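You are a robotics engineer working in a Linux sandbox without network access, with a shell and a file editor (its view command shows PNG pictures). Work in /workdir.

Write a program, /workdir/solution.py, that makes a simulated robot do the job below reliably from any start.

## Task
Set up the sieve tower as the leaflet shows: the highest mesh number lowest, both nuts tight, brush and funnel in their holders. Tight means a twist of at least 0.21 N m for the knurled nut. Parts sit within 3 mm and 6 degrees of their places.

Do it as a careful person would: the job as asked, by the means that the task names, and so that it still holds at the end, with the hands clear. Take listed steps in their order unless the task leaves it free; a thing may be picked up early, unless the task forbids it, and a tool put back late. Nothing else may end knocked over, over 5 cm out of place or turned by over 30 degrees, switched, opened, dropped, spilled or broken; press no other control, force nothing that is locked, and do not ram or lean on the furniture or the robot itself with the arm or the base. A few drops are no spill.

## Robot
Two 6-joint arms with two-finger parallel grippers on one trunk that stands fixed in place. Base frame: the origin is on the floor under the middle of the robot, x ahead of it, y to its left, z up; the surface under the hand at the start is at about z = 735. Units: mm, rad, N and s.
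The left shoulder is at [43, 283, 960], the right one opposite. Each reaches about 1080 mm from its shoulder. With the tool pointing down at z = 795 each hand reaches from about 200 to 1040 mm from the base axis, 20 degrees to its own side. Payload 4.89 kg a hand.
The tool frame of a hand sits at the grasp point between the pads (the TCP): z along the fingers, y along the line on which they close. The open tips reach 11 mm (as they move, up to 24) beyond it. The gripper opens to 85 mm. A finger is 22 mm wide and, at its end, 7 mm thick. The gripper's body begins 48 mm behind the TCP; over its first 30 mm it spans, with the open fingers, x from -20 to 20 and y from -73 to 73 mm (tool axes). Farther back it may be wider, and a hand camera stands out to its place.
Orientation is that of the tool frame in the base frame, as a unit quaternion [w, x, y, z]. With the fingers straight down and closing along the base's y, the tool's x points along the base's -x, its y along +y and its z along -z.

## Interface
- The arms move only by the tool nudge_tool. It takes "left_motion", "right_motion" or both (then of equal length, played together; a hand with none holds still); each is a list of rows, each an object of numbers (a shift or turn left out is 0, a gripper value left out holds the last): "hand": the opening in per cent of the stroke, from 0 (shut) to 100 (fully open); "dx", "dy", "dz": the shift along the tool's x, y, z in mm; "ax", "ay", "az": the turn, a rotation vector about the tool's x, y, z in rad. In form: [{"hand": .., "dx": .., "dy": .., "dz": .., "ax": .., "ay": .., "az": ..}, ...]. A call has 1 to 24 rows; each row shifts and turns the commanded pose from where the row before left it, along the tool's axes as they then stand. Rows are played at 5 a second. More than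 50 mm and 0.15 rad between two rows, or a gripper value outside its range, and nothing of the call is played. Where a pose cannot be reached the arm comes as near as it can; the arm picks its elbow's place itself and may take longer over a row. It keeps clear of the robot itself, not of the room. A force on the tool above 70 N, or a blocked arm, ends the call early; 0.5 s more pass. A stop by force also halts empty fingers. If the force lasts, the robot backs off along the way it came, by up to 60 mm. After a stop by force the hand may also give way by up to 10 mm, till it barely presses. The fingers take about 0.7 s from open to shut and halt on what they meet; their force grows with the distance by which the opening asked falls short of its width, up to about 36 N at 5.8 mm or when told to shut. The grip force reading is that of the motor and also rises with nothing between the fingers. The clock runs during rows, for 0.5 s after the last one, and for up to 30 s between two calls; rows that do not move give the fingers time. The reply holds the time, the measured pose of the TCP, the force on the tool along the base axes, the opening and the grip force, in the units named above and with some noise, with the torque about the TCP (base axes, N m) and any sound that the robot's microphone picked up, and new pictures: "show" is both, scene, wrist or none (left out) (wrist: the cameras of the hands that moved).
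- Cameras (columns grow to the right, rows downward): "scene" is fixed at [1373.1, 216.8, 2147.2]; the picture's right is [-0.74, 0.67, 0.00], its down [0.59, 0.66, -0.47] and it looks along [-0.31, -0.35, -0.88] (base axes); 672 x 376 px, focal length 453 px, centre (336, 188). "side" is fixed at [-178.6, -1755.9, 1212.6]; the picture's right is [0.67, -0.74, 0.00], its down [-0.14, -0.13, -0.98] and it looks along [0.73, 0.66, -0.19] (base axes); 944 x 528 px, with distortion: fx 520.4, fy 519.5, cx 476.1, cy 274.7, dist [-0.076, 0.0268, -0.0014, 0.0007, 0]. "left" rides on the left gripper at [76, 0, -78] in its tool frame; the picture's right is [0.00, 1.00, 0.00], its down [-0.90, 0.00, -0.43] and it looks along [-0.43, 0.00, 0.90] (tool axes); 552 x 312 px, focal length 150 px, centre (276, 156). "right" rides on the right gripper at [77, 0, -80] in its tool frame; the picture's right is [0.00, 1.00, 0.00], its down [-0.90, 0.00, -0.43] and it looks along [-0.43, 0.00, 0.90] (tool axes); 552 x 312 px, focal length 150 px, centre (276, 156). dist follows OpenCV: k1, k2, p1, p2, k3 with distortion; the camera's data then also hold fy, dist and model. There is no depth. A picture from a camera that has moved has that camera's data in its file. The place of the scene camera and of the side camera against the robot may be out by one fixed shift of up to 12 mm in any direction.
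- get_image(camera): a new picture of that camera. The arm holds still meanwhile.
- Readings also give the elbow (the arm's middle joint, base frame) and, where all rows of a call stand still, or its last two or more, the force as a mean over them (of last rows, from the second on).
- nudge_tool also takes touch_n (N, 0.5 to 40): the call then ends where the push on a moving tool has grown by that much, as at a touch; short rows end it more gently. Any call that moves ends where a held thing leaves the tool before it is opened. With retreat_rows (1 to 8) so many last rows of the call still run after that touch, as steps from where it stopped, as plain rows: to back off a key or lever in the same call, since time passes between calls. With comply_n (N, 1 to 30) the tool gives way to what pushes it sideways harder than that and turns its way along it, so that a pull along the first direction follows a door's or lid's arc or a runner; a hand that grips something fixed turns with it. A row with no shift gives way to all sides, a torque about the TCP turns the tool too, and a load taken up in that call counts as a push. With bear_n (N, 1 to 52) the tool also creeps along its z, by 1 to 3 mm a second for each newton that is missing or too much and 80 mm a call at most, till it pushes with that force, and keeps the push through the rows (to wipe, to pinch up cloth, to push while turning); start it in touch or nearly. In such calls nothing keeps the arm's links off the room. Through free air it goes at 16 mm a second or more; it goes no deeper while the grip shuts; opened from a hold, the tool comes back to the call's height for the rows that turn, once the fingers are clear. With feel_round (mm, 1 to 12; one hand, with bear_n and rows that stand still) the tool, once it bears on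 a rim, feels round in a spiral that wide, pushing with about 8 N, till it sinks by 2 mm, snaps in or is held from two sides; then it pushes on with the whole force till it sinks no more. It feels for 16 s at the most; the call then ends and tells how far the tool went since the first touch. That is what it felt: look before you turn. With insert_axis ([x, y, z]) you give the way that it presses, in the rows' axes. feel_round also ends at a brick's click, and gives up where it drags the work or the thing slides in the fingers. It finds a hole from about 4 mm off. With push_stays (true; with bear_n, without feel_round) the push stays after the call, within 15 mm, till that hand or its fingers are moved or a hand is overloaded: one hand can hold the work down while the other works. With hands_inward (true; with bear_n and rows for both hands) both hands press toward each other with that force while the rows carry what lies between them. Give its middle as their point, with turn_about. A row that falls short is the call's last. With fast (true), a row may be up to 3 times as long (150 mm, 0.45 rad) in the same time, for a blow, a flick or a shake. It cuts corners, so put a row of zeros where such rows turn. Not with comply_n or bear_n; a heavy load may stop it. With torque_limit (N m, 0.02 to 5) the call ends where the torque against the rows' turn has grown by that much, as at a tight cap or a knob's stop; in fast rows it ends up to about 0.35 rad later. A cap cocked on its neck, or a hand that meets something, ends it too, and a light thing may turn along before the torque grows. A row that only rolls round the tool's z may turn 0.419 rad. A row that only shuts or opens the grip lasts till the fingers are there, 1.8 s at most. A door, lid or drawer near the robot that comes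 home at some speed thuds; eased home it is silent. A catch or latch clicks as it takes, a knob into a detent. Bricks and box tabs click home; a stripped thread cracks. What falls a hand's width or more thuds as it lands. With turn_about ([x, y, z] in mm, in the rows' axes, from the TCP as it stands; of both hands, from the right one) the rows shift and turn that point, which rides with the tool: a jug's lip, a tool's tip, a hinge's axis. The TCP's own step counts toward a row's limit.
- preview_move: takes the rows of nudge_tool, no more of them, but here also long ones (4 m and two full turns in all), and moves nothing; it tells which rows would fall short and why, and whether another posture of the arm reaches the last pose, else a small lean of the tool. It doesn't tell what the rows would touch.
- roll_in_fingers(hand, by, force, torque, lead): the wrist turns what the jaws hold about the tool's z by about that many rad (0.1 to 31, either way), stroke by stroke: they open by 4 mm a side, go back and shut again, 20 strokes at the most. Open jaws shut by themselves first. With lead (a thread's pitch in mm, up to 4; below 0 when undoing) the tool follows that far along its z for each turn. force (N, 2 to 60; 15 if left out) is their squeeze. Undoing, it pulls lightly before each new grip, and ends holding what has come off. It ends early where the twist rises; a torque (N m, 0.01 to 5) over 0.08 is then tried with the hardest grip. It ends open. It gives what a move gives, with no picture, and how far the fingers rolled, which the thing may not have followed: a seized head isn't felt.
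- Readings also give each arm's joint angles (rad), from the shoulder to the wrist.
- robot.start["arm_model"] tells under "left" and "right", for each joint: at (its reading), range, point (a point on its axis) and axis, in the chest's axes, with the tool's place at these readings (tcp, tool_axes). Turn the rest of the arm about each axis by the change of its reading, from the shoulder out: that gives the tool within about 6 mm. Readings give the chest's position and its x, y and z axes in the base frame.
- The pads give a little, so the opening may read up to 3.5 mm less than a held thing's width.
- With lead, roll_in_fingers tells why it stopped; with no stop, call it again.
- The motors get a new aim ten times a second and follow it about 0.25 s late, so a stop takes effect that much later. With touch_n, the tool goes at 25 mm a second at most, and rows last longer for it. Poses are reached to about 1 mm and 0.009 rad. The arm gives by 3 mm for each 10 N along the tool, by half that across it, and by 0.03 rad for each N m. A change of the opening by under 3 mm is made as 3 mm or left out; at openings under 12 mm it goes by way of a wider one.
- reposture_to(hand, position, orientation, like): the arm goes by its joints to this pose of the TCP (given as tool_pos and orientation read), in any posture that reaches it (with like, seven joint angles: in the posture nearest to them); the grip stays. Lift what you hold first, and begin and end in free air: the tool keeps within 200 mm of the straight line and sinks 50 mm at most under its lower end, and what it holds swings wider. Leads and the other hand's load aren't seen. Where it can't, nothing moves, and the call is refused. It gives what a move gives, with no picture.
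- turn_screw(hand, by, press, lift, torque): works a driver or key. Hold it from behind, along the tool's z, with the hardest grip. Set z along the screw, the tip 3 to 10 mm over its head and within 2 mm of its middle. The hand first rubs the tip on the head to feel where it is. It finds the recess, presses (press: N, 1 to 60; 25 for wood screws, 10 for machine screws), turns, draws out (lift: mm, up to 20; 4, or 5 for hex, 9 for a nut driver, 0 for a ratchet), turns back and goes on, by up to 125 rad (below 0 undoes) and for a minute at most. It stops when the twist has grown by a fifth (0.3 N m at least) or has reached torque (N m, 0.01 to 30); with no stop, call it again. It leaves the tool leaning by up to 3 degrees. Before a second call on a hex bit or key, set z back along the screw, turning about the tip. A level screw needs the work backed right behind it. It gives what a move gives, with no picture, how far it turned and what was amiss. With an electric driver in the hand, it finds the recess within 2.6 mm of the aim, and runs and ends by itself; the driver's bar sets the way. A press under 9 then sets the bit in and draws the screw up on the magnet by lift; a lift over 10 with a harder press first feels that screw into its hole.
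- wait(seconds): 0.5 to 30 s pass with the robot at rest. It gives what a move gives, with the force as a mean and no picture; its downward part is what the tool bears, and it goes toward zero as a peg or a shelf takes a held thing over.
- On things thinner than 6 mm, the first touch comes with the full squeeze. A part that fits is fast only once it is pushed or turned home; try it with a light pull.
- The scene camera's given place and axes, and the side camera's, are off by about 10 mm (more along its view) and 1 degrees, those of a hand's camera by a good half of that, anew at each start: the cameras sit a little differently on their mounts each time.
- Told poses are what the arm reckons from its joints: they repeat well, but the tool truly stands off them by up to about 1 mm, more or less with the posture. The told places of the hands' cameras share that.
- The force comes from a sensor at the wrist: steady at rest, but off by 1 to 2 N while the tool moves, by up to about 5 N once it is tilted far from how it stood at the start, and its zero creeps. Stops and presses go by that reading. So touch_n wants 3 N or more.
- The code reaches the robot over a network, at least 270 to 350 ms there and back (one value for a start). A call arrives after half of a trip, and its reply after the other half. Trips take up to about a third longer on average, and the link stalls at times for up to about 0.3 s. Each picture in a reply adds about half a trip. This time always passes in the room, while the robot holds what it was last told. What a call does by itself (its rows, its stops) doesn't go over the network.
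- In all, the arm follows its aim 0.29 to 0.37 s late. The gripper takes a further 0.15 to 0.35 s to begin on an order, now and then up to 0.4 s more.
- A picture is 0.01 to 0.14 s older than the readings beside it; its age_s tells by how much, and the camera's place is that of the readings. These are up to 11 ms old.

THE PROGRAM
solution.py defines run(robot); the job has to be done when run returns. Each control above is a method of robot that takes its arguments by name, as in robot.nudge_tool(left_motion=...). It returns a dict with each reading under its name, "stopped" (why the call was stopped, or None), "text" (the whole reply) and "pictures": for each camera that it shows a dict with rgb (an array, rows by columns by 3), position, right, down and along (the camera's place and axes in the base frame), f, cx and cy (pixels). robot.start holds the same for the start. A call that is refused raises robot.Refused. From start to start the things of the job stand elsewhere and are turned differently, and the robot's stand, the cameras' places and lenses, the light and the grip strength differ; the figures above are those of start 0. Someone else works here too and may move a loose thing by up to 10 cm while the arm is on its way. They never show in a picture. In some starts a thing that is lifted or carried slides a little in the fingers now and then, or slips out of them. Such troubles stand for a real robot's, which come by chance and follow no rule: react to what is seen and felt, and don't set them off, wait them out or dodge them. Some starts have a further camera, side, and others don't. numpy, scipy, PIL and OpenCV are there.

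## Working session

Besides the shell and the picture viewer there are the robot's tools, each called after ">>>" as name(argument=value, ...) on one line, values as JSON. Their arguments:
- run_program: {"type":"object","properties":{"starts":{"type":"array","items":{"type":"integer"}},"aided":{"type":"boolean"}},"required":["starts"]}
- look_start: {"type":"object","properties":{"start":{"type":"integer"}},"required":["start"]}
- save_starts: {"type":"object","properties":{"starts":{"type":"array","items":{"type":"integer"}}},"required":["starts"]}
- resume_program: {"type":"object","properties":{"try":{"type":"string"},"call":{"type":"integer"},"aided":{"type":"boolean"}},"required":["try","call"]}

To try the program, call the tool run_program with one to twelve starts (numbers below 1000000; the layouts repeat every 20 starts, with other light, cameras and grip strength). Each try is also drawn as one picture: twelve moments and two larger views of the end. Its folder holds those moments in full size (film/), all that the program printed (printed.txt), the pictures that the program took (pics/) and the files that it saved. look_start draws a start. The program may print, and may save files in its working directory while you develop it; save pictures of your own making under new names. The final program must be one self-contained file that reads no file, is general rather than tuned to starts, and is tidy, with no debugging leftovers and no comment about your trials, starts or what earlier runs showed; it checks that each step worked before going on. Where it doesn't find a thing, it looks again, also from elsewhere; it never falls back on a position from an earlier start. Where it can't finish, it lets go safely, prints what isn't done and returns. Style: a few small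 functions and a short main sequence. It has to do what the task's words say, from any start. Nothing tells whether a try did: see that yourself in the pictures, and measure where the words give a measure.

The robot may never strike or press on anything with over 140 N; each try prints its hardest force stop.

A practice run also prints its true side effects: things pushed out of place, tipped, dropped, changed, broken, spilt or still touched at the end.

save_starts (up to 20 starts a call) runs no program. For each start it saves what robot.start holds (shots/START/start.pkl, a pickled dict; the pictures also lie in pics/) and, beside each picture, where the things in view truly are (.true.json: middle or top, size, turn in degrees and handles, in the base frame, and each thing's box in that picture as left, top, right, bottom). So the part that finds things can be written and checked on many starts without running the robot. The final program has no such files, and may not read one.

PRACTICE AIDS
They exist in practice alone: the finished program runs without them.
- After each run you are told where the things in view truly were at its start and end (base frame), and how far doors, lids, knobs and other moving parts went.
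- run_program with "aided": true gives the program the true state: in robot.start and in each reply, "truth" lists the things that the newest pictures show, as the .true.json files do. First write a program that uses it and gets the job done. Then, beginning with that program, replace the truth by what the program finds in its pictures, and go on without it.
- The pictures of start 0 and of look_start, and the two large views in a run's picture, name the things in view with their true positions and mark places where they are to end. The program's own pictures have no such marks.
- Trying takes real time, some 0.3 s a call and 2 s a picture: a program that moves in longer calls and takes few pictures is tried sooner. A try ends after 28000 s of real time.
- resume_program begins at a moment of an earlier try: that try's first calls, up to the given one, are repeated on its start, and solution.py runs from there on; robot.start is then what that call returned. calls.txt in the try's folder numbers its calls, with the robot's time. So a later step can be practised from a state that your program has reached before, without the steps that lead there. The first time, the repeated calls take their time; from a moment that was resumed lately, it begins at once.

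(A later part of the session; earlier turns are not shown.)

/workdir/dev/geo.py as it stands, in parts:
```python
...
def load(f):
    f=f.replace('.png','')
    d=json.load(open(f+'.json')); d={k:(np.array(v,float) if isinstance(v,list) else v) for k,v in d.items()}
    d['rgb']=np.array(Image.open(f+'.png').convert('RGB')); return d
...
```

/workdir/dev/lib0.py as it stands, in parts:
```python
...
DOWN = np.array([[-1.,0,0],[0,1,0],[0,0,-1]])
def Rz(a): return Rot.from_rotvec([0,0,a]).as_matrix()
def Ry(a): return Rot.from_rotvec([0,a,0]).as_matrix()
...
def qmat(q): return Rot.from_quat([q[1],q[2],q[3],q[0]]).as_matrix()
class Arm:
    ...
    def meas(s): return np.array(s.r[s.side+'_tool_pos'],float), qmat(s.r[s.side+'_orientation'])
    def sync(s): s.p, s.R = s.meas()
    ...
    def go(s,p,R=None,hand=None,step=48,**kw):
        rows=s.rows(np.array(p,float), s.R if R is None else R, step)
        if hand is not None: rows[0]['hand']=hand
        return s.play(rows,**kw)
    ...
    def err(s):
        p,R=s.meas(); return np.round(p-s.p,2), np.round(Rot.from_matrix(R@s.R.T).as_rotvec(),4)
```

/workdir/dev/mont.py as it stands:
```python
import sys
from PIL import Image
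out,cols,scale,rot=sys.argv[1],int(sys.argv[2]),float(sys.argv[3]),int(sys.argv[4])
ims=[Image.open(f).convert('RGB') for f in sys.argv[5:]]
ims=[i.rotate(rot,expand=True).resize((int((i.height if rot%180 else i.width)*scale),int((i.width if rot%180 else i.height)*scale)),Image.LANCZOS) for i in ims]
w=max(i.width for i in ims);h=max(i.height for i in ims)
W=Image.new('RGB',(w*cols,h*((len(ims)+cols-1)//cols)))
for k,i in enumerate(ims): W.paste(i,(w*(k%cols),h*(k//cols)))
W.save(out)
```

View /workdir/v/a.png

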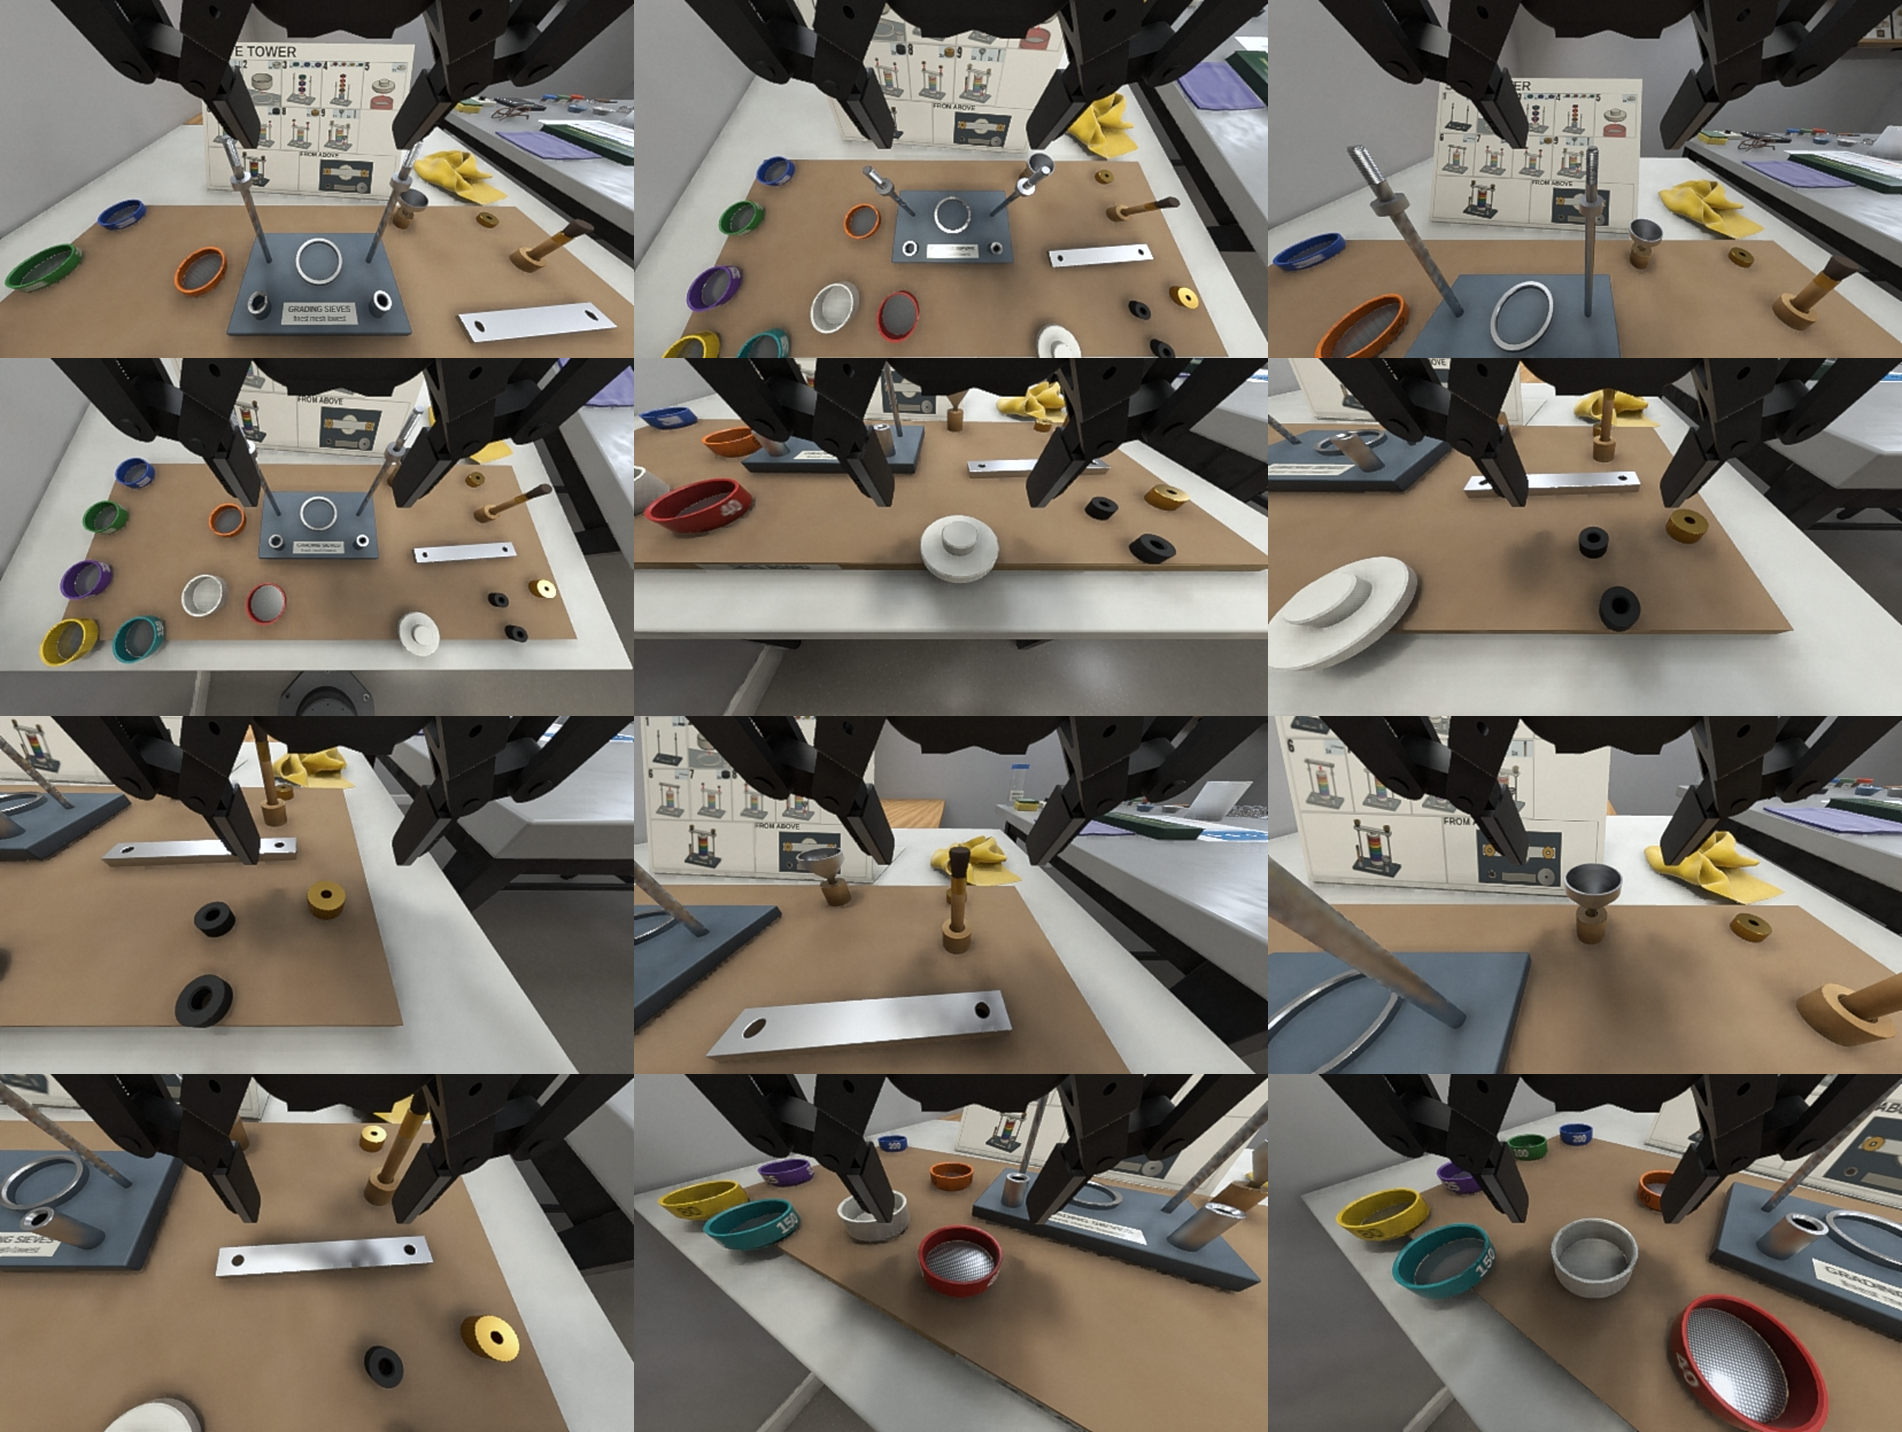

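```bash
cd /workdir; cat > dev/crop.py <<'EOF'
import sys
from PIL import Image, ImageDraw
# usage: out cols scale  file:x0,y0,x1,y1 ... (unrotated pixel coords, with ticks)
out,cols,s=sys.argv[1],int(sys.argv[2]),int(sys.argv[3]); ims=[]
for a in sys.argv[4:]:
    f,b=a.split(':'); b=[int(x) for x in b.split(',')]
    im=Image.open(f).convert('RGB').crop(b); im=im.resize((im.width*s,im.height*s),Image.BICUBIC); d=ImageDraw.Draw(im)
    for x in range((b[0]//10+1)*10,b[2],10): d.line([((x-b[0])*s,0),((x-b[0])*s,5)],fill='cyan'); d.text(((x-b[0])*s-8,6),str(x),fill='cyan')
    for y in range((b[1]//10+1)*10,b[3],10): d.line([(0,(y-b[1])*s),(5,(y-b[1])*s)],fill='cyan'); d.text((6,(y-b[1])*s-5),str(y),fill='cyan')
    ims.append(im)
w=max(i.width for i in ims);h=max(i.height for i in ims)
W=Image.new('RGB',(w*cols,h*((len(ims)+cols-1)//cols)))
for k,i in enumerate(ims): W.paste(i,(w*(k%cols),h*(k//cols)))
W.save(out)
EOF
P=runs/005_start0/pics; python3 dev/crop.py v/a.png 4 5 $P/017_right.png:230,105,320,195 $P/017_right.png:420,105,510,195 $P/027_right.png:225,105,315,195 $P/032_right.png:160,65,250,185 $P/042_right.png:230,100,320,205 $P/047_right.png:225,100,315,190 $P/057_right.png:225,105,315,195 $P/062_right.png:225,105,315,195
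```

```text
(no output)
```

View /workdir/v/a.png

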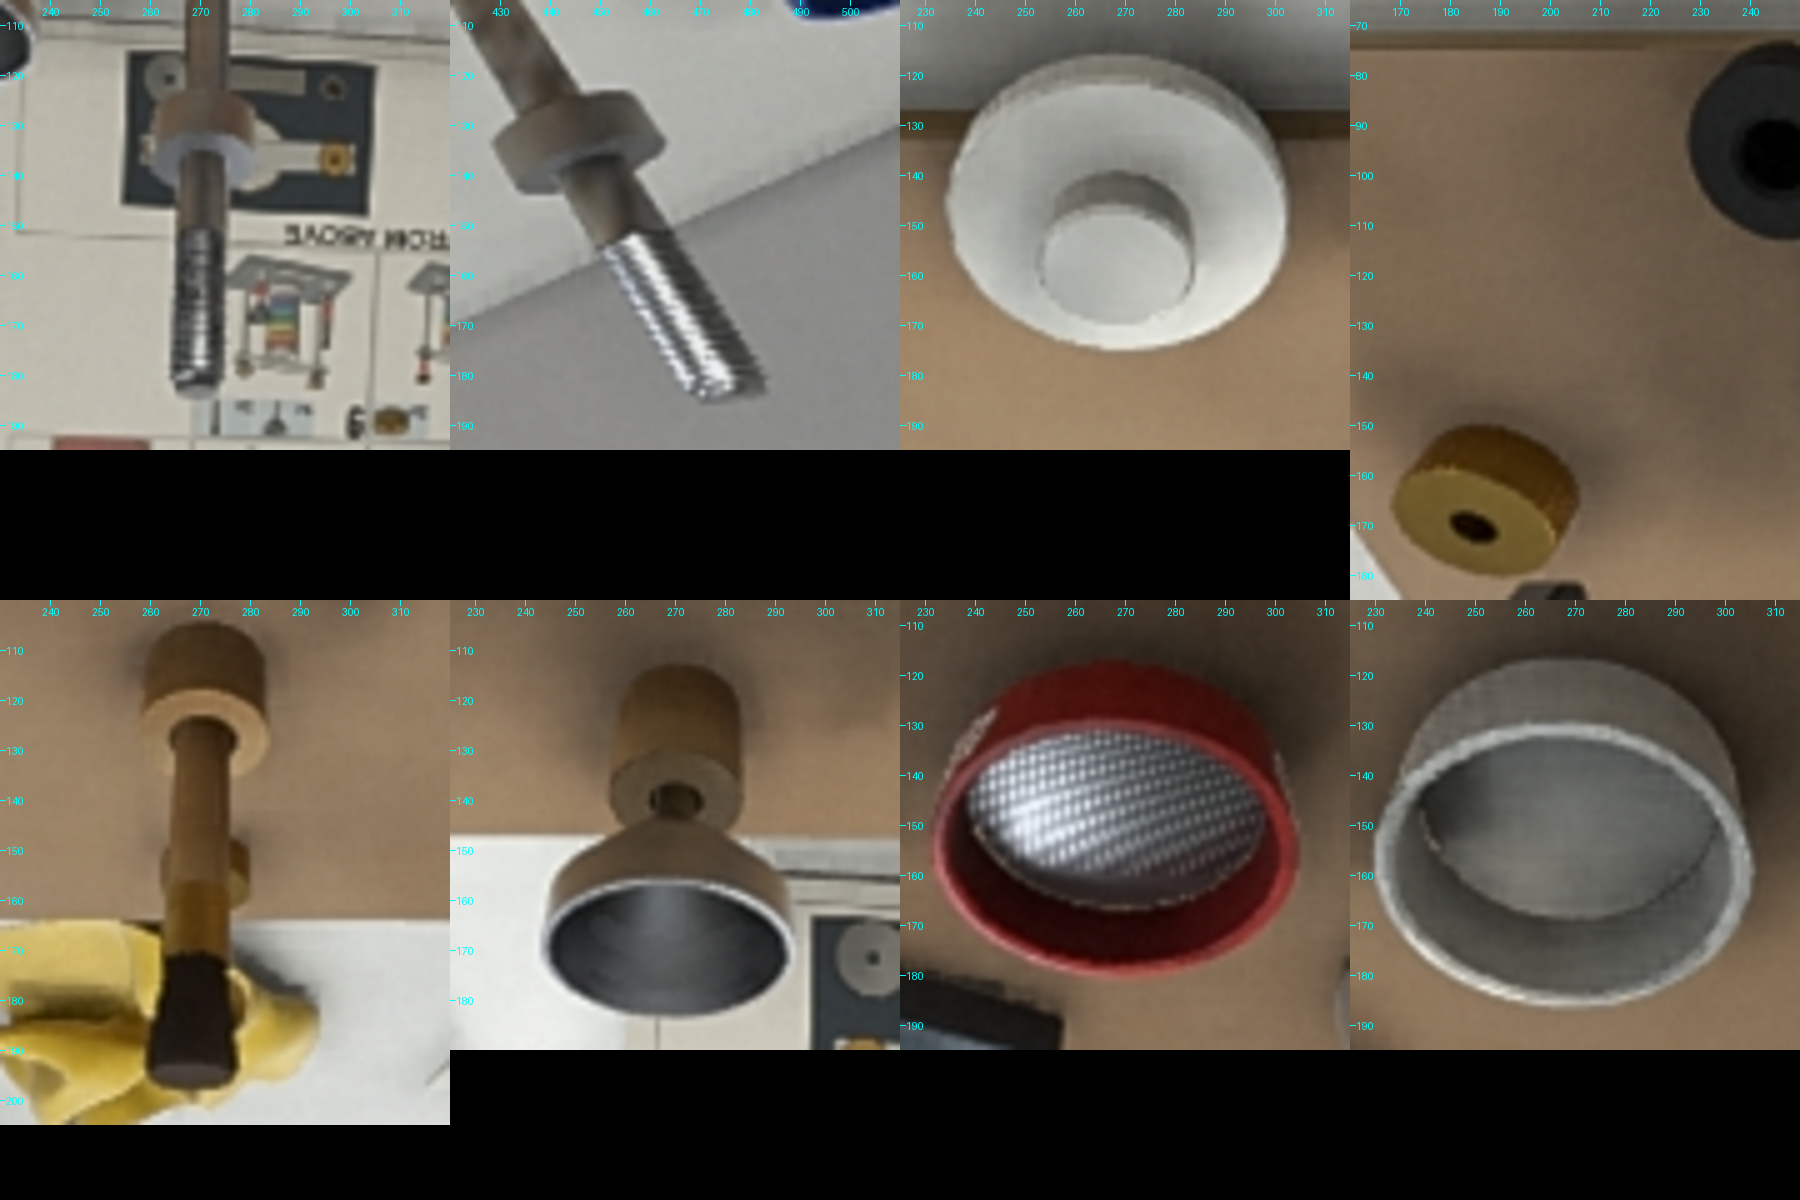

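```bash
cd /workdir; python3 -c "
import pickle,sys,numpy as np
sys.path.insert(0,'dev')
from lib0 import *
np.set_printoptions(precision=3,suppress=True,linewidth=200)
for s in range(20):
    d=pickle.load(open(f'shots/{s}/start.pkl','rb'))
    o=[]
    for h in ('left','right'):
        c=d['pictures'][h];R=qmat(d[h+'_orientation']);p=np.array(d[h+'_tool_pos'])
        o+=[R.T@(c['position']-p),R.T@c['along'],c['f'],c['cx'],c['rgb'].shape[:2]]
    print(s,*o,d['pictures']['scene']['position'],d['pictures']['scene']['f'])
"; pip list 2>/dev/null | head -40; python3 dev/crop.py v/a.png 2 6 start0/pics/000_side.png:180,160,330,260 shots/0/pics/000_scene.png:380,80,530,200 shots/4/pics/000_side.png:150,140,300,260 shots/4/pics/000_scene.png:380,80,530,200
```

```text
0 [ 76.2   0.6 -78.4] [-0.43  -0.002  0.903] 150.0 276.0 (312, 552) [ 76.9  -0.1 -79.7] [-0.429 -0.001  0.903] 150.0 276.0 (312, 552) [1373.1  216.8 2147.2] 453.3
1 [ 75.8    -0.261 -80.4  ] [-0.43   0.     0.903] 150.0 276.0 (312, 552) [ 77.1  -0.1 -79.9] [-0.43  -0.001  0.903] 150.0 276.0 (312, 552) [1637.9  211.8 1974.2] 410.6
2 [ 77.1   0.6 -80.3] [-0.431  0.     0.902] 150.0 276.0 (312, 552) [ 77.06   -0.246 -79.746] [-0.432  0.     0.902] 150.0 276.0 (312, 552) [ -249.4 -1531.4  1849.8] 419.6
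3 [ 76.3   0.2 -80.3] [-0.429 -0.001  0.903] 150.0 276.0 (312, 552) [ 79.042  -0.2   -78.958] [-0.429 -0.     0.903] 150.0 276.0 (312, 552) [1715.9 -544.2 2046.2] 404.7
4 [ 77.8  -0.2 -80.6] [-0.43   0.     0.903] 150.0 276.0 (312, 552) [ 76.54    0.2   -80.053] [-0.43   0.     0.903] 150.0 276.0 (312, 552) [ -172.4 -1678.   1661.4] 414.3
5 [ 76.7   0.7 -80.5] [-0.429  0.     0.903] 150.0 276.0 (312, 552) [ 77.7  -0.4 -79.3] [-0.43   0.     0.903] 150.0 276.0 (312, 552) [1155.5  435.7 1998.6] 443.4
6 [ 76.6  -0.7 -80.4] [-0.431 -0.002  0.902] 150.0 276.0 (312, 552) [ 77.2   0.2 -79.7] [-0.432 -0.002  0.902] 150.0 276.0 (312, 552) [   -7.1 -2011.9  1954.6] 516.5
7 [ 76.561  -0.9   -80.247] [-0.431 -0.001  0.902] 150.0 276.0 (312, 552) [ 77.06   -0.26  -79.746] [-0.431 -0.     0.902] 150.0 276.0 (312, 552) [1560.5 -609.4 2096.2] 398.7
8 [ 76.941   0.746 -80.354] [-0.43  -0.     0.903] 150.0 276.0 (312, 552) [ 77.   -0.2 -80. ] [-0.43  -0.001  0.903] 150.0 276.0 (312, 552) [  28.6  236.7 2200.2] 369.5
9 [ 76.8   0.5 -80.5] [-0.431  0.001  0.902] 150.0 276.0 (312, 552) [ 77.001  -0.092 -79.8  ] [-0.43   0.     0.903] 150.0 276.0 (312, 552) [ -12.5  144.5 2140.2] 358.3
10 [ 75.739   0.    -80.452] [-0.429 -0.     0.903] 150.0 276.0 (312, 552) [ 77.      0.106 -79.8  ] [-0.43  -0.001  0.903] 150.0 276.0 (312, 552) [ -153.  -1502.8  1863.2] 404.1
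11 [ 77.7   0.4 -80.5] [-0.43  -0.001  0.903] 150.0 276.0 (312, 552) [ 76.7   0.2 -80. ] [-0.43  -0.001  0.903] 150.0 276.0 (312, 552) [ -23.1  159.8 1985.2] 419.7
12 [ 77.101  -0.646 -80.3  ] [-0.432 -0.     0.902] 150.0 276.0 (312, 552) [ 77.2   0.5 -80. ] [-0.432  0.     0.902] 150.0 276.0 (312, 552) [1343.2  319.9 2075.2] 401.7
13 [ 76.639  -0.9   -80.453] [-0.431 -0.001  0.902] 150.0 276.0 (312, 552) [ 77.1   0.2 -79.9] [-0.431 -0.001  0.902] 150.0 276.0 (312, 552) [ -365.7 -1403.7  1773.4] 436.9
14 [ 76.   -0.4 -80.7] [-0.431 -0.001  0.902] 150.0 276.0 (312, 552) [ 77.1   0.1 -79.8] [-0.43  -0.001  0.903] 150.0 276.0 (312, 552) [  229.9 -1857.6  1676.9] 459.1
15 [ 76.1     0.152 -80.2  ] [-0.43   0.001  0.903] 150.0 276.0 (312, 552) [ 77.2  -0.1 -80.1] [-0.43   0.001  0.903] 150.0 276.0 (312, 552) [ -451.9 -1824.8  1896.1] 513.1
16 [ 76.2  -1.2 -78.7] [-0.431  0.002  0.902] 150.0 276.0 (312, 552) [ 77.    0.4 -79.9] [-0.431  0.002  0.902] 150.0 276.0 (312, 552) [ -106.6 -1750.   1672.1] 459.8
17 [ 77.299   0.655 -80.5  ] [-0.431 -0.002  0.902] 150.0 276.0 (312, 552) [ 76.44   -0.42  -79.952] [-0.431  0.     0.902] 150.0 276.0 (312, 552) [1448.4  221.4 1976.4] 410.5
18 [ 77.6  -1.  -80.4] [-0.431  0.001  0.902] 150.0 276.0 (312, 552) [ 77.    0.4 -79.8] [-0.432  0.     0.902] 150.0 276.0 (312, 552) [  50.8  323.7 2128.4] 370.5
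19 [ 77.6     0.155 -80.2  ] [-0.43  -0.     0.903] 150.0 276.0 (312, 552) [ 76.7   0.1 -79.9] [-0.43   0.     0.903] 150.0 276.0 (312, 552) [ -158.8 -1623.4  1676.6] 423.5
```

View /workdir/v/a.png

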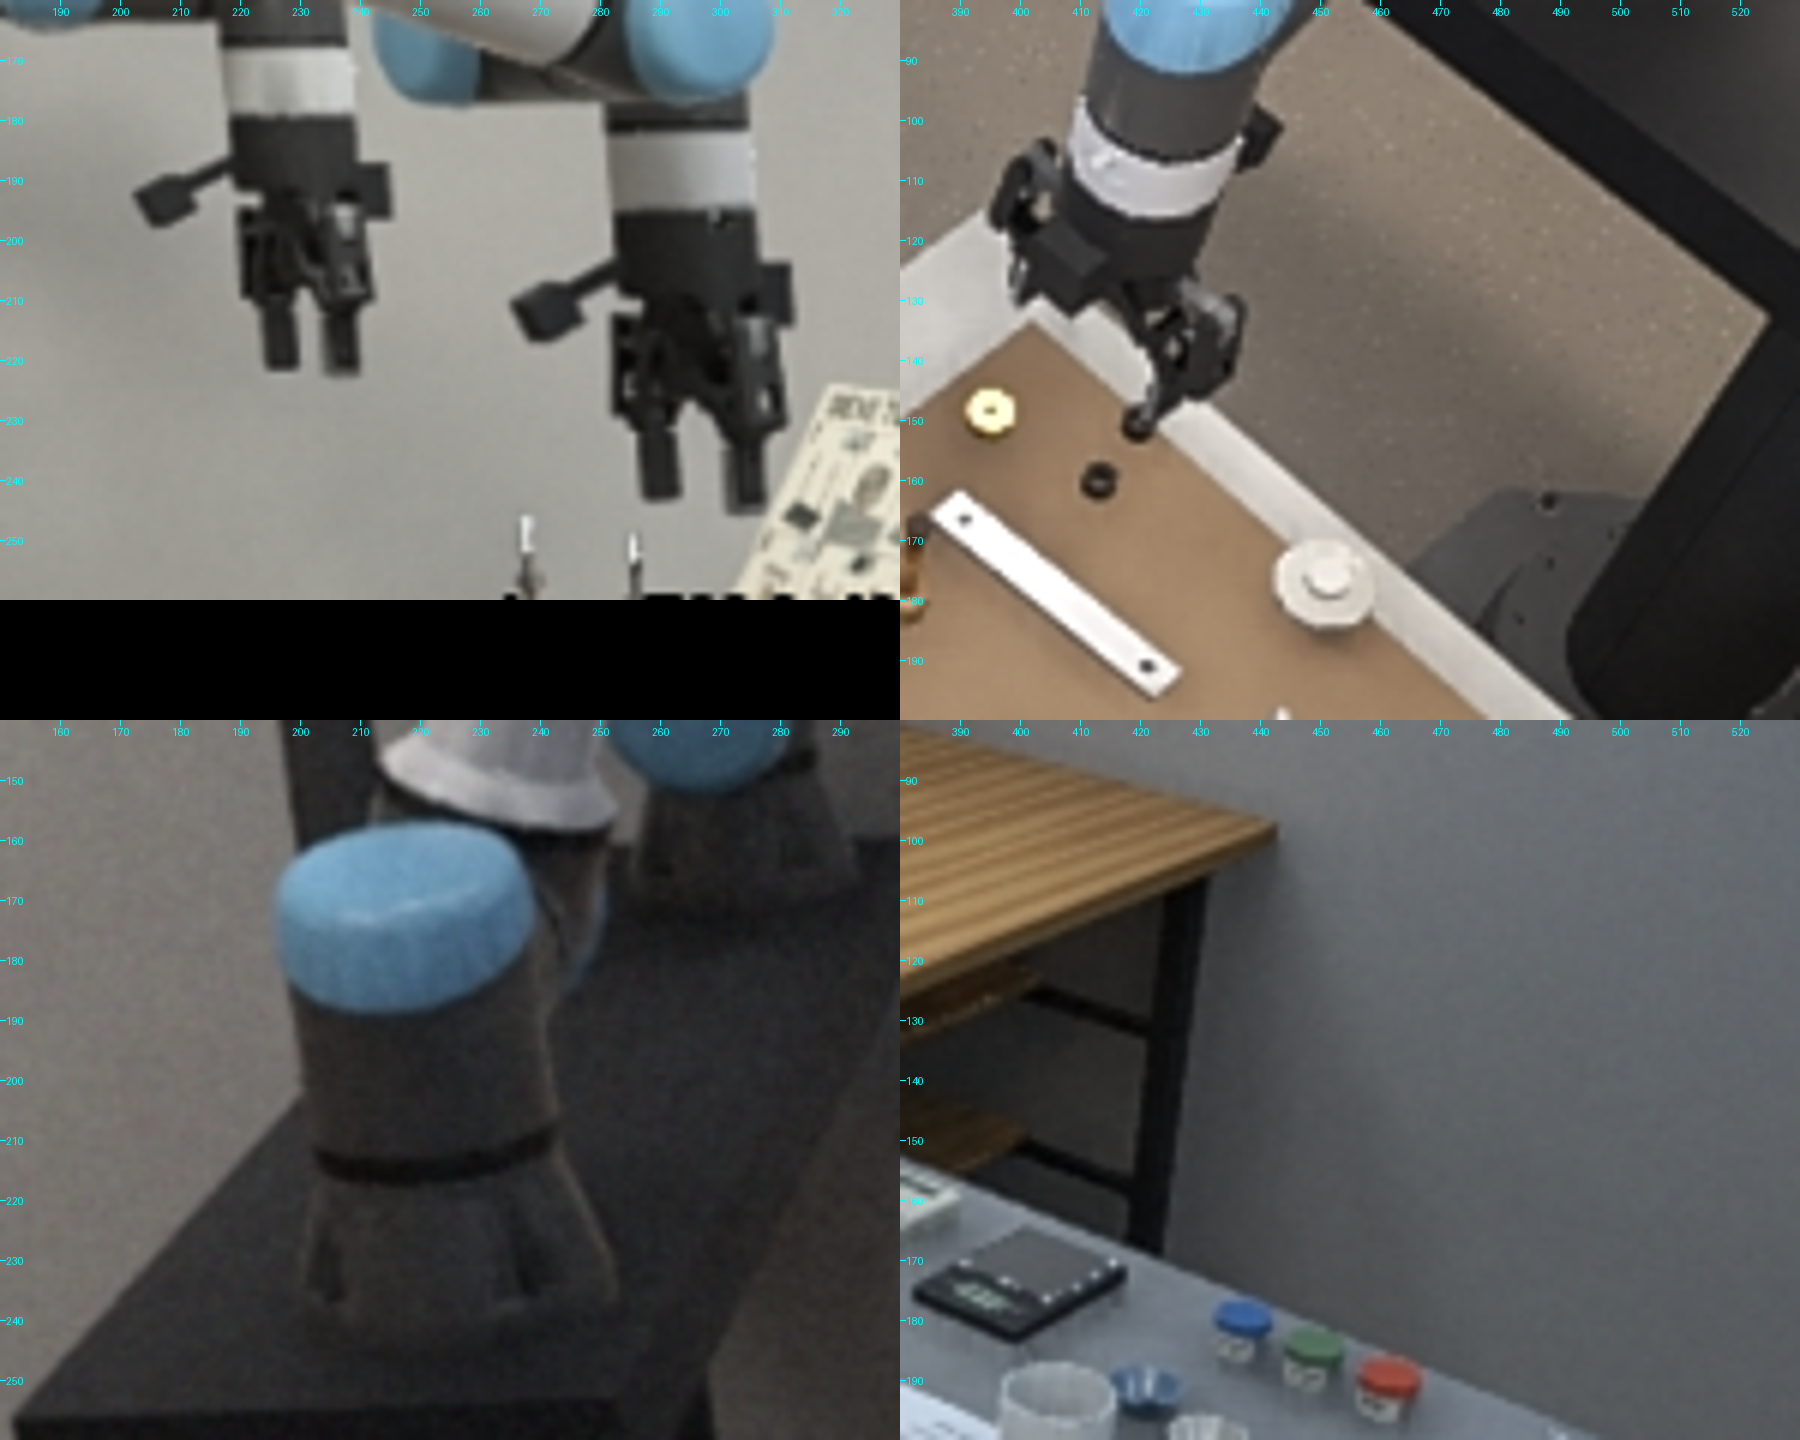

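```bash
cd /workdir; cat dev/lib0.py > solution.py; cat >> solution.py <<'EOF'
LOG=[]
def snap(A,tag):
    r=A.r; c=A.robot.get_image(camera=A.side)
    LOG.append(dict(tag=tag,side=A.side,pic=c['pictures'][A.side],truth=c.get('truth'),p=A.meas()[0],R=A.meas()[1]))
def run(robot):
    L,R=Arm(robot,'left'),Arm(robot,'right')
    T=robot.start['truth']; T=T['things'] if isinstance(T,dict) else T
    B=np.array([t for t in T if t['name']=='sieve brush'][0]['centre'])+[4,303,0]; B[2]=0
    home={'left':np.array([500,480,1080.]),'right':np.array([500,-400,1080.])}
    for A in (L,R): A.go(home[A.side],DOWN)
    for A in (L,R):
        s=1 if A is L else -1
        for x in (480,800):
            A.go([x,s*200,1130],Ry(0.3)@DOWN); snap(A,'high')
        for d,yaw,tilt in [((0,0,990),0,0),((0,s*20,990),-s*1.5,0),((0,s*20,990),s*1.5,0),((-30,s*60,990),-s*.75,0.3),((-60,0,1120),0,0.2),((-130,0,990),0,-0.4),((-130,0,880),0,-0.4),((-130,s*100,880),-s*.6,-0.3),((-130,s*100,990),-s*.6,-0.3)]:
            A.go(B+d,Rz(yaw)@Ry(tilt)@DOWN); e=A.err()
            if np.abs(e[0]).max()>3: print(d,e); A.sync()
            snap(A,'base')
        A.go(B+[-100,s*100,1000],DOWN)
        for y in (130,300):
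            for x in (-160,0):
                A.go(B+[x,s*y,1000],Ry(0.2)@DOWN); A.sync(); snap(A,'survey')
        for t in T:
            c=np.array(t['centre'])
            if ('sieve' in t['name'][-5:] or 'pan' in t['name'])!=(A is L): continue
            if t['tilt']==0 and t['name'] in ('blue sieve','green sieve','teal sieve','purple sieve','red sieve'): continue
            A.go([A.p[0],A.p[1],985]); A.go([c[0],c[1],985],DOWN)
            near=abs(c[0]-B[0])<130 and abs(c[1]-B[1])<180
            z=985 if near else 875
            for yaw in (0.7,-0.7):
                A.go([c[0],c[1],z],Rz(yaw)@DOWN); A.sync(); snap(A,t['name'])
        A.go([A.p[0],A.p[1],1000]); A.go(home[A.side],DOWN)
    pickle.dump(dict(log=LOG,B=B,truth=T),open('log.pkl','wb'))
EOF
```

```text
(no output)
```

>>> run_program(starts=[0,7,11,13,14,16], aided=true)

```text
start 0: the program ran to its end; ended at 222 s after 134 calls; force stops 0; side effects: none; picture: runs/006_start0/film.png
truly, at the start (base frame, mm): catch pan middle [591.0, 222.0, 759.0], turned -100.0 degrees; purple sieve middle [614.0, 416.0, 757.0], turned -74.0 degrees; blue sieve middle [812.0, 398.0, 757.0], turned 78.0 degrees; teal sieve middle [531.0, 309.0, 757.0], turned 26.0 degrees; green sieve middle [720.0, 423.0, 757.0], turned 54.0 degrees; yellow sieve middle [528.0, 408.0, 757.0], turned 78.0 degrees; orange sieve middle [715.0, 207.0, 757.0], turned -117.0 degrees; red sieve middle [579.0, 128.0, 757.0], turned 108.0 degrees; sieve lid middle [536.0, -101.0, 758.0], turned -88.0 degrees; clamp bar middle [660.0, -202.0, 752.0], turned -86.0 degrees; rubber buffer middle [583.0, -239.0, 753.0], turned 88.0 degrees; rubber buffer middle [535.0, -252.0, 753.0], turned -16.0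 degrees; sieve brush middle [730.0, -257.0, 795.0], turned -90.0 degrees; powder funnel middle [803.0, -102.0, 780.0], turned -90.0 degrees; knurled nut middle [805.0, -259.0, 753.0], turned 167.0 degrees; knurled nut middle [600.0, -315.0, 753.0], turned 116.0 degrees
truly, at the end (base frame, mm): catch pan middle [591.0, 222.0, 759.0], turned -100.0 degrees; purple sieve middle [614.0, 416.0, 757.0], turned -74.0 degrees; blue sieve middle [812.0, 398.0, 757.0], turned 78.0 degrees; teal sieve middle [531.0, 309.0, 757.0], turned 26.0 degrees; green sieve middle [720.0, 423.0, 757.0], turned 54.0 degrees; yellow sieve middle [528.0, 408.0, 757.0], turned 78.0 degrees; orange sieve middle [715.0, 207.0, 757.0], turned -117.0 degrees; red sieve middle [579.0, 128.0, 757.0], turned 108.0 degrees; sieve lid middle [536.0, -101.0, 758.0], turned -88.0 degrees; clamp bar middle [660.0, -202.0, 752.0], turned -86.0 degrees; rubber buffer middle [583.0, -239.0, 753.0], turned 88.0 degrees; rubber buffer middle [535.0, -252.0, 753.0], turned -16.0 degrees; sieve brush middle [730.0, -257.0, 795.0], turned -90.0 degrees; powder funnel middle [803.0, -102.0, 780.0], turned -90.0 degrees; knurled nut middle [805.0, -259.0, 753.0], turned 167.0 degrees; knurled nut middle [600.0, -315.0, 753.0], turned 116.0 degrees
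STOP stopped in row 7 (left hand): the arm was blocked (forearm on something outside); the commanded pose is now the measured one
(0, 0, 990) (array([-40.3,   0.1,  -0.8]), array([0.004, 0.   , 0.   ]))
STOP stopped in row 8 (left hand): the arm was blocked; the commanded pose is now the measured one
(0, 0, 990) (array([-39.2,  -0.1,  -0.3]), array([-0.002, -0.002,  0.004]))

start 7: the program ran to its end; ended at 222 s after 134 calls; force stops 0; side effects: none; picture: runs/006_start7/film.png
truly, at the start (base frame, mm): catch pan middle [296.0, 266.0, 759.0], turned 47.0 degrees; purple sieve middle [426.0, 350.0, 757.0], turned -76.0 degrees; blue sieve middle [327.0, 493.0, 757.0], turned -12.0 degrees; teal sieve middle [520.0, 451.0, 757.0], turned 99.0 degrees; green sieve middle [426.0, 442.0, 757.0], turned -76.0 degrees; yellow sieve middle [301.0, 378.0, 757.0], turned -131.0 degrees; orange sieve middle [522.0, 258.0, 757.0], turned -85.0 degrees; red sieve middle [426.0, 258.0, 757.0], turned -76.0 degrees; sieve lid middle [282.0, 149.0, 758.0], turned -51.0 degrees; clamp bar middle [454.0, -91.0, 752.0], turned 24.0 degrees; rubber buffer middle [419.0, -286.0, 753.0], turned -64.0 degrees; rubber buffer middle [467.0, -248.0, 753.0], turned -54.0 degrees; sieve brush middle [480.0, -207.0, 795.0], turned -90.0 degrees; powder funnel middle [281.0, 60.0, 780.0], turned 123.0 degrees; knurled nut middle [323.0, -271.0, 753.0], turned 24.0 degrees; knurled nut middle [260.0, -208.0, 748.0], turned 96.0 degrees
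truly, at the end (base frame, mm): catch pan middle [296.0, 266.0, 759.0], turned 47.0 degrees; purple sieve middle [426.0, 350.0, 757.0], turned -76.0 degrees; blue sieve middle [327.0, 493.0, 757.0], turned -12.0 degrees; teal sieve middle [520.0, 451.0, 757.0], turned 99.0 degrees; green sieve middle [426.0, 442.0, 757.0], turned -76.0 degrees; yellow sieve middle [301.0, 378.0, 757.0], turned -131.0 degrees; orange sieve middle [522.0, 258.0, 757.0], turned -85.0 degrees; red sieve middle [426.0, 258.0, 757.0], turned -76.0 degrees; sieve lid middle [282.0, 149.0, 758.0], turned -51.0 degrees; clamp bar middle [454.0, -91.0, 752.0], turned 24.0 degrees; rubber buffer middle [419.0, -286.0, 753.0], turned -64.0 degrees; rubber buffer middle [467.0, -248.0, 753.0], turned -54.0 degrees; sieve brush middle [480.0, -207.0, 795.0], turned -90.0 degrees; powder funnel middle [281.0, 60.0, 780.0], turned 123.0 degrees; knurled nut middle [323.0, -271.0, 753.0], turned 24.0 degrees; knurled nut middle [260.0, -208.0, 748.0], turned 96.0 degrees
(0, 0, 990) (array([-38.7,  -0.3,  -2.2]), array([ 0.002, -0.01 ,  0.   ]))
(0, 0, 990) (array([-39.4,  -0.3,  -1.2]), array([ 0.002, -0.004,  0.002]))

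start 11: the program ran to its end; ended at 212 s after 134 calls; force stops 0; side effects: none; picture: runs/006_start11/film.png
truly, at the start (base frame, mm): catch pan middle [652.0, 118.0, 759.0], turned 143.0 degrees; purple sieve middle [680.0, 434.0, 757.0], turned 78.0 degrees; blue sieve middle [872.0, 300.0, 757.0], turned -110.0 degrees; teal sieve middle [654.0, 306.0, 757.0], turned -152.0 degrees; green sieve middle [774.0, 332.0, 757.0], turned 34.0 degrees; yellow sieve middle [870.0, 435.0, 757.0], turned 44.0 degrees; orange sieve middle [726.0, 219.0, 757.0], turned -10.0 degrees; red sieve middle [671.0, -25.0, 757.0], turned 24.0 degrees; sieve lid middle [680.0, -112.0, 758.0], turned -90.0 degrees; clamp bar middle [717.0, -349.0, 752.0], turned 77.0 degrees; rubber buffer middle [814.0, -314.0, 753.0], turned 63.0 degrees; rubber buffer middle [890.0, -267.0, 753.0], turned 142.0 degrees; sieve brush middle [830.0, -257.0, 795.0], turned -90.0 degrees; powder funnel middle [903.0, -102.0, 780.0], turned -90.0 degrees; knurled nut middle [917.0, -216.0, 753.0], turned 76.0 degrees; knurled nut middle [617.0, -260.0, 749.0], turned -29.0 degrees
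truly, at the end (base frame, mm): catch pan middle [652.0, 118.0, 759.0], turned 143.0 degrees; purple sieve middle [680.0, 434.0, 757.0], turned 78.0 degrees; blue sieve middle [872.0, 300.0, 757.0], turned -110.0 degrees; teal sieve middle [654.0, 306.0, 757.0], turned -152.0 degrees; green sieve middle [774.0, 332.0, 757.0], turned 34.0 degrees; yellow sieve middle [870.0, 435.0, 757.0], turned 44.0 degrees; orange sieve middle [726.0, 219.0, 757.0], turned -10.0 degrees; red sieve middle [671.0, -25.0, 757.0], turned 24.0 degrees; sieve lid middle [680.0, -112.0, 758.0], turned -90.0 degrees; clamp bar middle [717.0, -349.0, 752.0], turned 77.0 degrees; rubber buffer middle [814.0, -314.0, 753.0], turned 63.0 degrees; rubber buffer middle [890.0, -267.0, 753.0], turned 142.0 degrees; sieve brush middle [830.0, -257.0, 795.0], turned -90.0 degrees; powder funnel middle [903.0, -102.0, 780.0], turned -90.0 degrees; knurled nut middle [917.0, -216.0, 753.0], turned 76.0 degrees; knurled nut middle [617.0, -260.0, 749.0], turned -29.0 degrees
STOP stopped in row 6 (left hand): the arm was blocked (forearm on something outside); the commanded pose is now the measured one
(0, 0, 990) (array([-39.8,   1.1,  -0.1]), array([-0.002, -0.002, -0.004]))
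(-30, 60, 990) (array([  8.3, -14.1,  -1. ]), array([ 0.0435, -0.1246,  0.795 ]))
(-60, 0, 1120) (array([  30.3,   39.3, -109.1]), array([ 0.0705, -0.0076,  0.0412]))
STOP stopped in row 4 (left hand): the arm was blocked; the commanded pose is now the measured one
STOP stopped in row 3 (left hand): the arm was blocked; the commanded pose is now the measured one
STOP stopped in row 8 (left hand): the arm was blocked (forearm on something outside); the commanded pose is now the measured one
(0, 0, 990) (array([-39.4,   0.9,  -0.7]), array([ 0.004, -0.002,  0.004]))
(0, -20, 990) (array([-16.1,   6. ,   0.2]), array([ 0.007 , -0.0045, -0.5503]))
(0, -20, 990) (array([-12.5,   2.6,  -1.2]), array([-0.0091, -0.0098,  1.568 ]))
(-30, -60, 990) (array([14.6, 38. , -1.1]), array([ 0.1246, -0.2758, -0.6206]))
(-60, 0, 1120) (array([  42.5,  -21.4, -127.4]), array([ 0.0144, -0.1937,  0.1235]))

start 13: the program ran to its end; ended at 215 s after 134 calls; force stops 0; side effects: none; picture: runs/006_start13/film.png
truly, at the start (base frame, mm): catch pan middle [377.0, 237.0, 759.0], turned -94.0 degrees; purple sieve middle [617.0, 446.0, 757.0], turned 153.0 degrees; blue sieve middle [508.0, 339.0, 757.0], turned -89.0 degrees; teal sieve middle [355.0, 333.0, 757.0], turned 75.0 degrees; green sieve middle [520.0, 481.0, 757.0], turned 31.0 degrees; yellow sieve middle [377.0, 505.0, 755.0], turned -170.0 degrees; orange sieve middle [600.0, 253.0, 757.0], turned 134.0 degrees; red sieve middle [453.0, 264.0, 757.0], turned -177.0 degrees; sieve lid middle [472.0, -55.0, 758.0], turned 167.0 degrees; clamp bar middle [581.0, -195.0, 752.0], turned 89.0 degrees; rubber buffer middle [485.0, -224.0, 753.0], turned 168.0 degrees; rubber buffer middle [313.0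, -147.0, 745.0], turned -89.0 degrees; sieve brush middle [530.0, -207.0, 795.0], turned -90.0 degrees; powder funnel middle [603.0, -52.0, 780.0], turned -90.0 degrees; knurled nut middle [454.0, -297.0, 753.0], turned -118.0 degrees; knurled nut middle [328.0, -272.0, 753.0], turned 140.0 degrees
truly, at the end (base frame, mm): catch pan middle [377.0, 237.0, 759.0], turned -94.0 degrees; purple sieve middle [617.0, 446.0, 757.0], turned 153.0 degrees; blue sieve middle [508.0, 339.0, 757.0], turned -89.0 degrees; teal sieve middle [355.0, 333.0, 757.0], turned 75.0 degrees; green sieve middle [520.0, 481.0, 757.0], turned 31.0 degrees; yellow sieve middle [377.0, 505.0, 755.0], turned -170.0 degrees; orange sieve middle [600.0, 253.0, 757.0], turned 134.0 degrees; red sieve middle [453.0, 264.0, 757.0], turned -177.0 degrees; sieve lid middle [472.0, -55.0, 758.0], turned 167.0 degrees; clamp bar middle [581.0, -195.0, 752.0], turned 89.0 degrees; rubber buffer middle [485.0, -224.0, 753.0], turned 168.0 degrees; rubber buffer middle [313.0, -147.0, 745.0], turned -89.0 degrees; sieve brush middle [530.0, -207.0, 795.0], turned -90.0 degrees; powder funnel middle [603.0, -52.0, 780.0], turned -90.0 degrees; knurled nut middle [454.0, -297.0, 753.0], turned -118.0 degrees; knurled nut middle [328.0, -272.0, 753.0], turned 140.0 degrees
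(0, 0, 990) (array([-40. ,  -0.8,  -1.3]), array([ 0.004, -0.008,  0.004]))
(0, 0, 990) (array([-40.6,   0.2,  -0.5]), array([0.002, 0.   , 0.   ]))

start 14: the program ran to its end; ended at 213 s after 134 calls; force stops 0; side effects: none; picture: runs/006_start14/film.png
truly, at the start (base frame, mm): catch pan middle [466.0, 199.0, 759.0], turned 2.0 degrees; purple sieve middle [476.0, 300.0, 757.0], turned -76.0 degrees; blue sieve middle [585.0, 386.0, 757.0], turned -61.0 degrees; teal sieve middle [380.0, 300.0, 757.0], turned -85.0 degrees; green sieve middle [572.0, 292.0, 757.0], turned 154.0 degrees; yellow sieve middle [348.0, 440.0, 757.0], turned -175.0 degrees; orange sieve middle [572.0, 208.0, 757.0], turned -85.0 degrees; red sieve middle [366.0, 91.0, 757.0], turned 158.0 degrees; sieve lid middle [310.0, -39.0, 754.0], turned 101.0 degrees; clamp bar middle [431.0, -150.0, 752.0], turned 3.0 degrees; rubber buffer middle [628.0, -283.0, 753.0], turned -10.0 degrees; rubber buffer middle [411.0, -316.0, 753.0], turned 114.0 degrees; sieve brush middle [530.0, -257.0, 795.0], turned -90.0 degrees; powder funnel middle [563.0, -107.0, 780.0], turned -114.0 degrees; knurled nut middle [613.0, -193.0, 753.0], turned -102.0 degrees; knurled nut middle [316.0, -161.0, 748.0], turned -111.0 degrees
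truly, at the end (base frame, mm): catch pan middle [466.0, 199.0, 759.0], turned 2.0 degrees; purple sieve middle [476.0, 300.0, 757.0], turned -76.0 degrees; blue sieve middle [585.0, 386.0, 757.0], turned -61.0 degrees; teal sieve middle [380.0, 300.0, 757.0], turned -85.0 degrees; green sieve middle [572.0, 292.0, 757.0], turned 154.0 degrees; yellow sieve middle [348.0, 440.0, 757.0], turned -175.0 degrees; orange sieve middle [572.0, 208.0, 757.0], turned -85.0 degrees; red sieve middle [366.0, 91.0, 757.0], turned 158.0 degrees; sieve lid middle [310.0, -39.0, 754.0], turned 101.0 degrees; clamp bar middle [431.0, -150.0, 752.0], turned 3.0 degrees; rubber buffer middle [628.0, -283.0, 753.0], turned -10.0 degrees; rubber buffer middle [411.0, -316.0, 753.0], turned 114.0 degrees; sieve brush middle [530.0, -257.0, 795.0], turned -90.0 degrees; powder funnel middle [563.0, -107.0, 780.0], turned -114.0 degrees; knurled nut middle [613.0, -193.0, 753.0], turned -102.0 degrees; knurled nut middle [316.0, -161.0, 748.0], turned -111.0 degrees
STOP stopped in row 6 (left hand): the arm was blocked (forearm on something outside); the commanded pose is now the measured one
(0, 0, 990) (array([-40.3,   1.3,  -2.4]), array([ 0.006,  0.002, -0.006]))
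STOP stopped in row 7 (left hand): the arm was blocked (forearm on something outside); the commanded pose is now the measured one
(0, 0, 990) (array([-41. ,   1.1,  -0.3]), array([ 0.002, -0.008,  0.   ]))

start 16: the program ran to its end; ended at 218 s after 134 calls; force stops 0; side effects: none; picture: runs/006_start16/film.png
truly, at the start (base frame, mm): catch pan middle [367.0, 189.0, 759.0], turned -36.0 degrees; purple sieve middle [476.0, 300.0, 757.0], turned -76.0 degrees; blue sieve middle [627.0, 315.0, 757.0], turned 109.0 degrees; teal sieve middle [380.0, 300.0, 757.0], turned -85.0 degrees; green sieve middle [486.0, 421.0, 757.0], turned 19.0 degrees; yellow sieve middle [393.0, 440.0, 757.0], turned -174.0 degrees; orange sieve middle [572.0, 208.0, 757.0], turned -85.0 degrees; red sieve middle [476.0, 208.0, 757.0], turned -76.0 degrees; sieve lid middle [317.0, 1.0, 756.0], turned 48.0 degrees; clamp bar middle [306.0, -187.0, 740.0], turned -92.0 degrees; rubber buffer middle [426.0, -347.0, 753.0], turned 33.0 degrees; rubber buffer middle [362.0, -279.0, 753.0], turned 43.0 degrees; sieve brush middle [530.0, -257.0, 795.0], turned -90.0 degrees; powder funnel middle [495.0, -113.0, 780.0], turned -152.0 degrees; knurled nut middle [343.0, -328.0, 753.0], turned -104.0 degrees; knurled nut middle [403.0, -121.0, 753.0], turned -175.0 degrees
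truly, at the end (base frame, mm): catch pan middle [367.0, 189.0, 759.0], turned -36.0 degrees; purple sieve middle [476.0, 300.0, 757.0], turned -76.0 degrees; blue sieve middle [627.0, 315.0, 757.0], turned 109.0 degrees; teal sieve middle [380.0, 300.0, 757.0], turned -85.0 degrees; green sieve middle [486.0, 421.0, 757.0], turned 19.0 degrees; yellow sieve middle [393.0, 440.0, 757.0], turned -174.0 degrees; orange sieve middle [572.0, 208.0, 757.0], turned -85.0 degrees; red sieve middle [476.0, 208.0, 757.0], turned -76.0 degrees; sieve lid middle [317.0, 1.0, 756.0], turned 48.0 degrees; clamp bar middle [306.0, -187.0, 740.0], turned -92.0 degrees; rubber buffer middle [426.0, -347.0, 753.0], turned 33.0 degrees; rubber buffer middle [362.0, -279.0, 753.0], turned 43.0 degrees; sieve brush middle [530.0, -257.0, 795.0], turned -90.0 degrees; powder funnel middle [495.0, -113.0, 780.0], turned -152.0 degrees; knurled nut middle [343.0, -328.0, 753.0], turned -104.0 degrees; knurled nut middle [403.0, -121.0, 753.0], turned -175.0 degrees
STOP stopped in row 6 (left hand): the arm was blocked (forearm on something outside); the commanded pose is now the measured one
(0, 0, 990) (array([-39.4,   0.1,  -1.6]), array([-0.002, -0.002,  0.006]))
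STOP stopped in row 7 (left hand): the arm was blocked (forearm on something outside); the commanded pose is now the measured one
(0, 0, 990) (array([-40.3,   0. ,  -0.4]), array([ 0.   , -0.006,  0.002]))
```

```bash
cd /workdir; ls runs/006_start14; grep -n -i -E "stop|block" runs/006_start*/calls.txt | head; head -12 runs/006_start14/calls.txt; head -12 runs/006_start13/calls.txt; python3 dev/mont.py v/a.png 2 1.3 0 shots/14/pics/000_scene.png shots/9/pics/000_scene.png shots/11/pics/000_scene.png shots/15/pics/000_scene.png shots/14/pics/000_left.png shots/8/pics/000_left.png
```

```text
calls.txt
film
film.png
log.pkl
pics
printed.txt
solution.py
1 2.1 s nudge_tool
2 4.9 s nudge_tool
3 7.0 s nudge_tool
4 7.3 s get_image
5 9.9 s nudge_tool
6 10.2 s get_image
7 13.1 s nudge_tool
8 13.4 s get_image
9 16.6 s nudge_tool
10 16.9 s get_image
11 22.4 s nudge_tool
12 22.7 s get_image
1 1.8 s nudge_tool
2 4.2 s nudge_tool
3 6.5 s nudge_tool
4 6.9 s get_image
5 9.5 s nudge_tool
6 9.8 s get_image
7 12.6 s nudge_tool
8 12.9 s get_image
9 16.1 s nudge_tool
10 16.5 s get_image
11 22.1 s nudge_tool
12 22.4 s get_image
```

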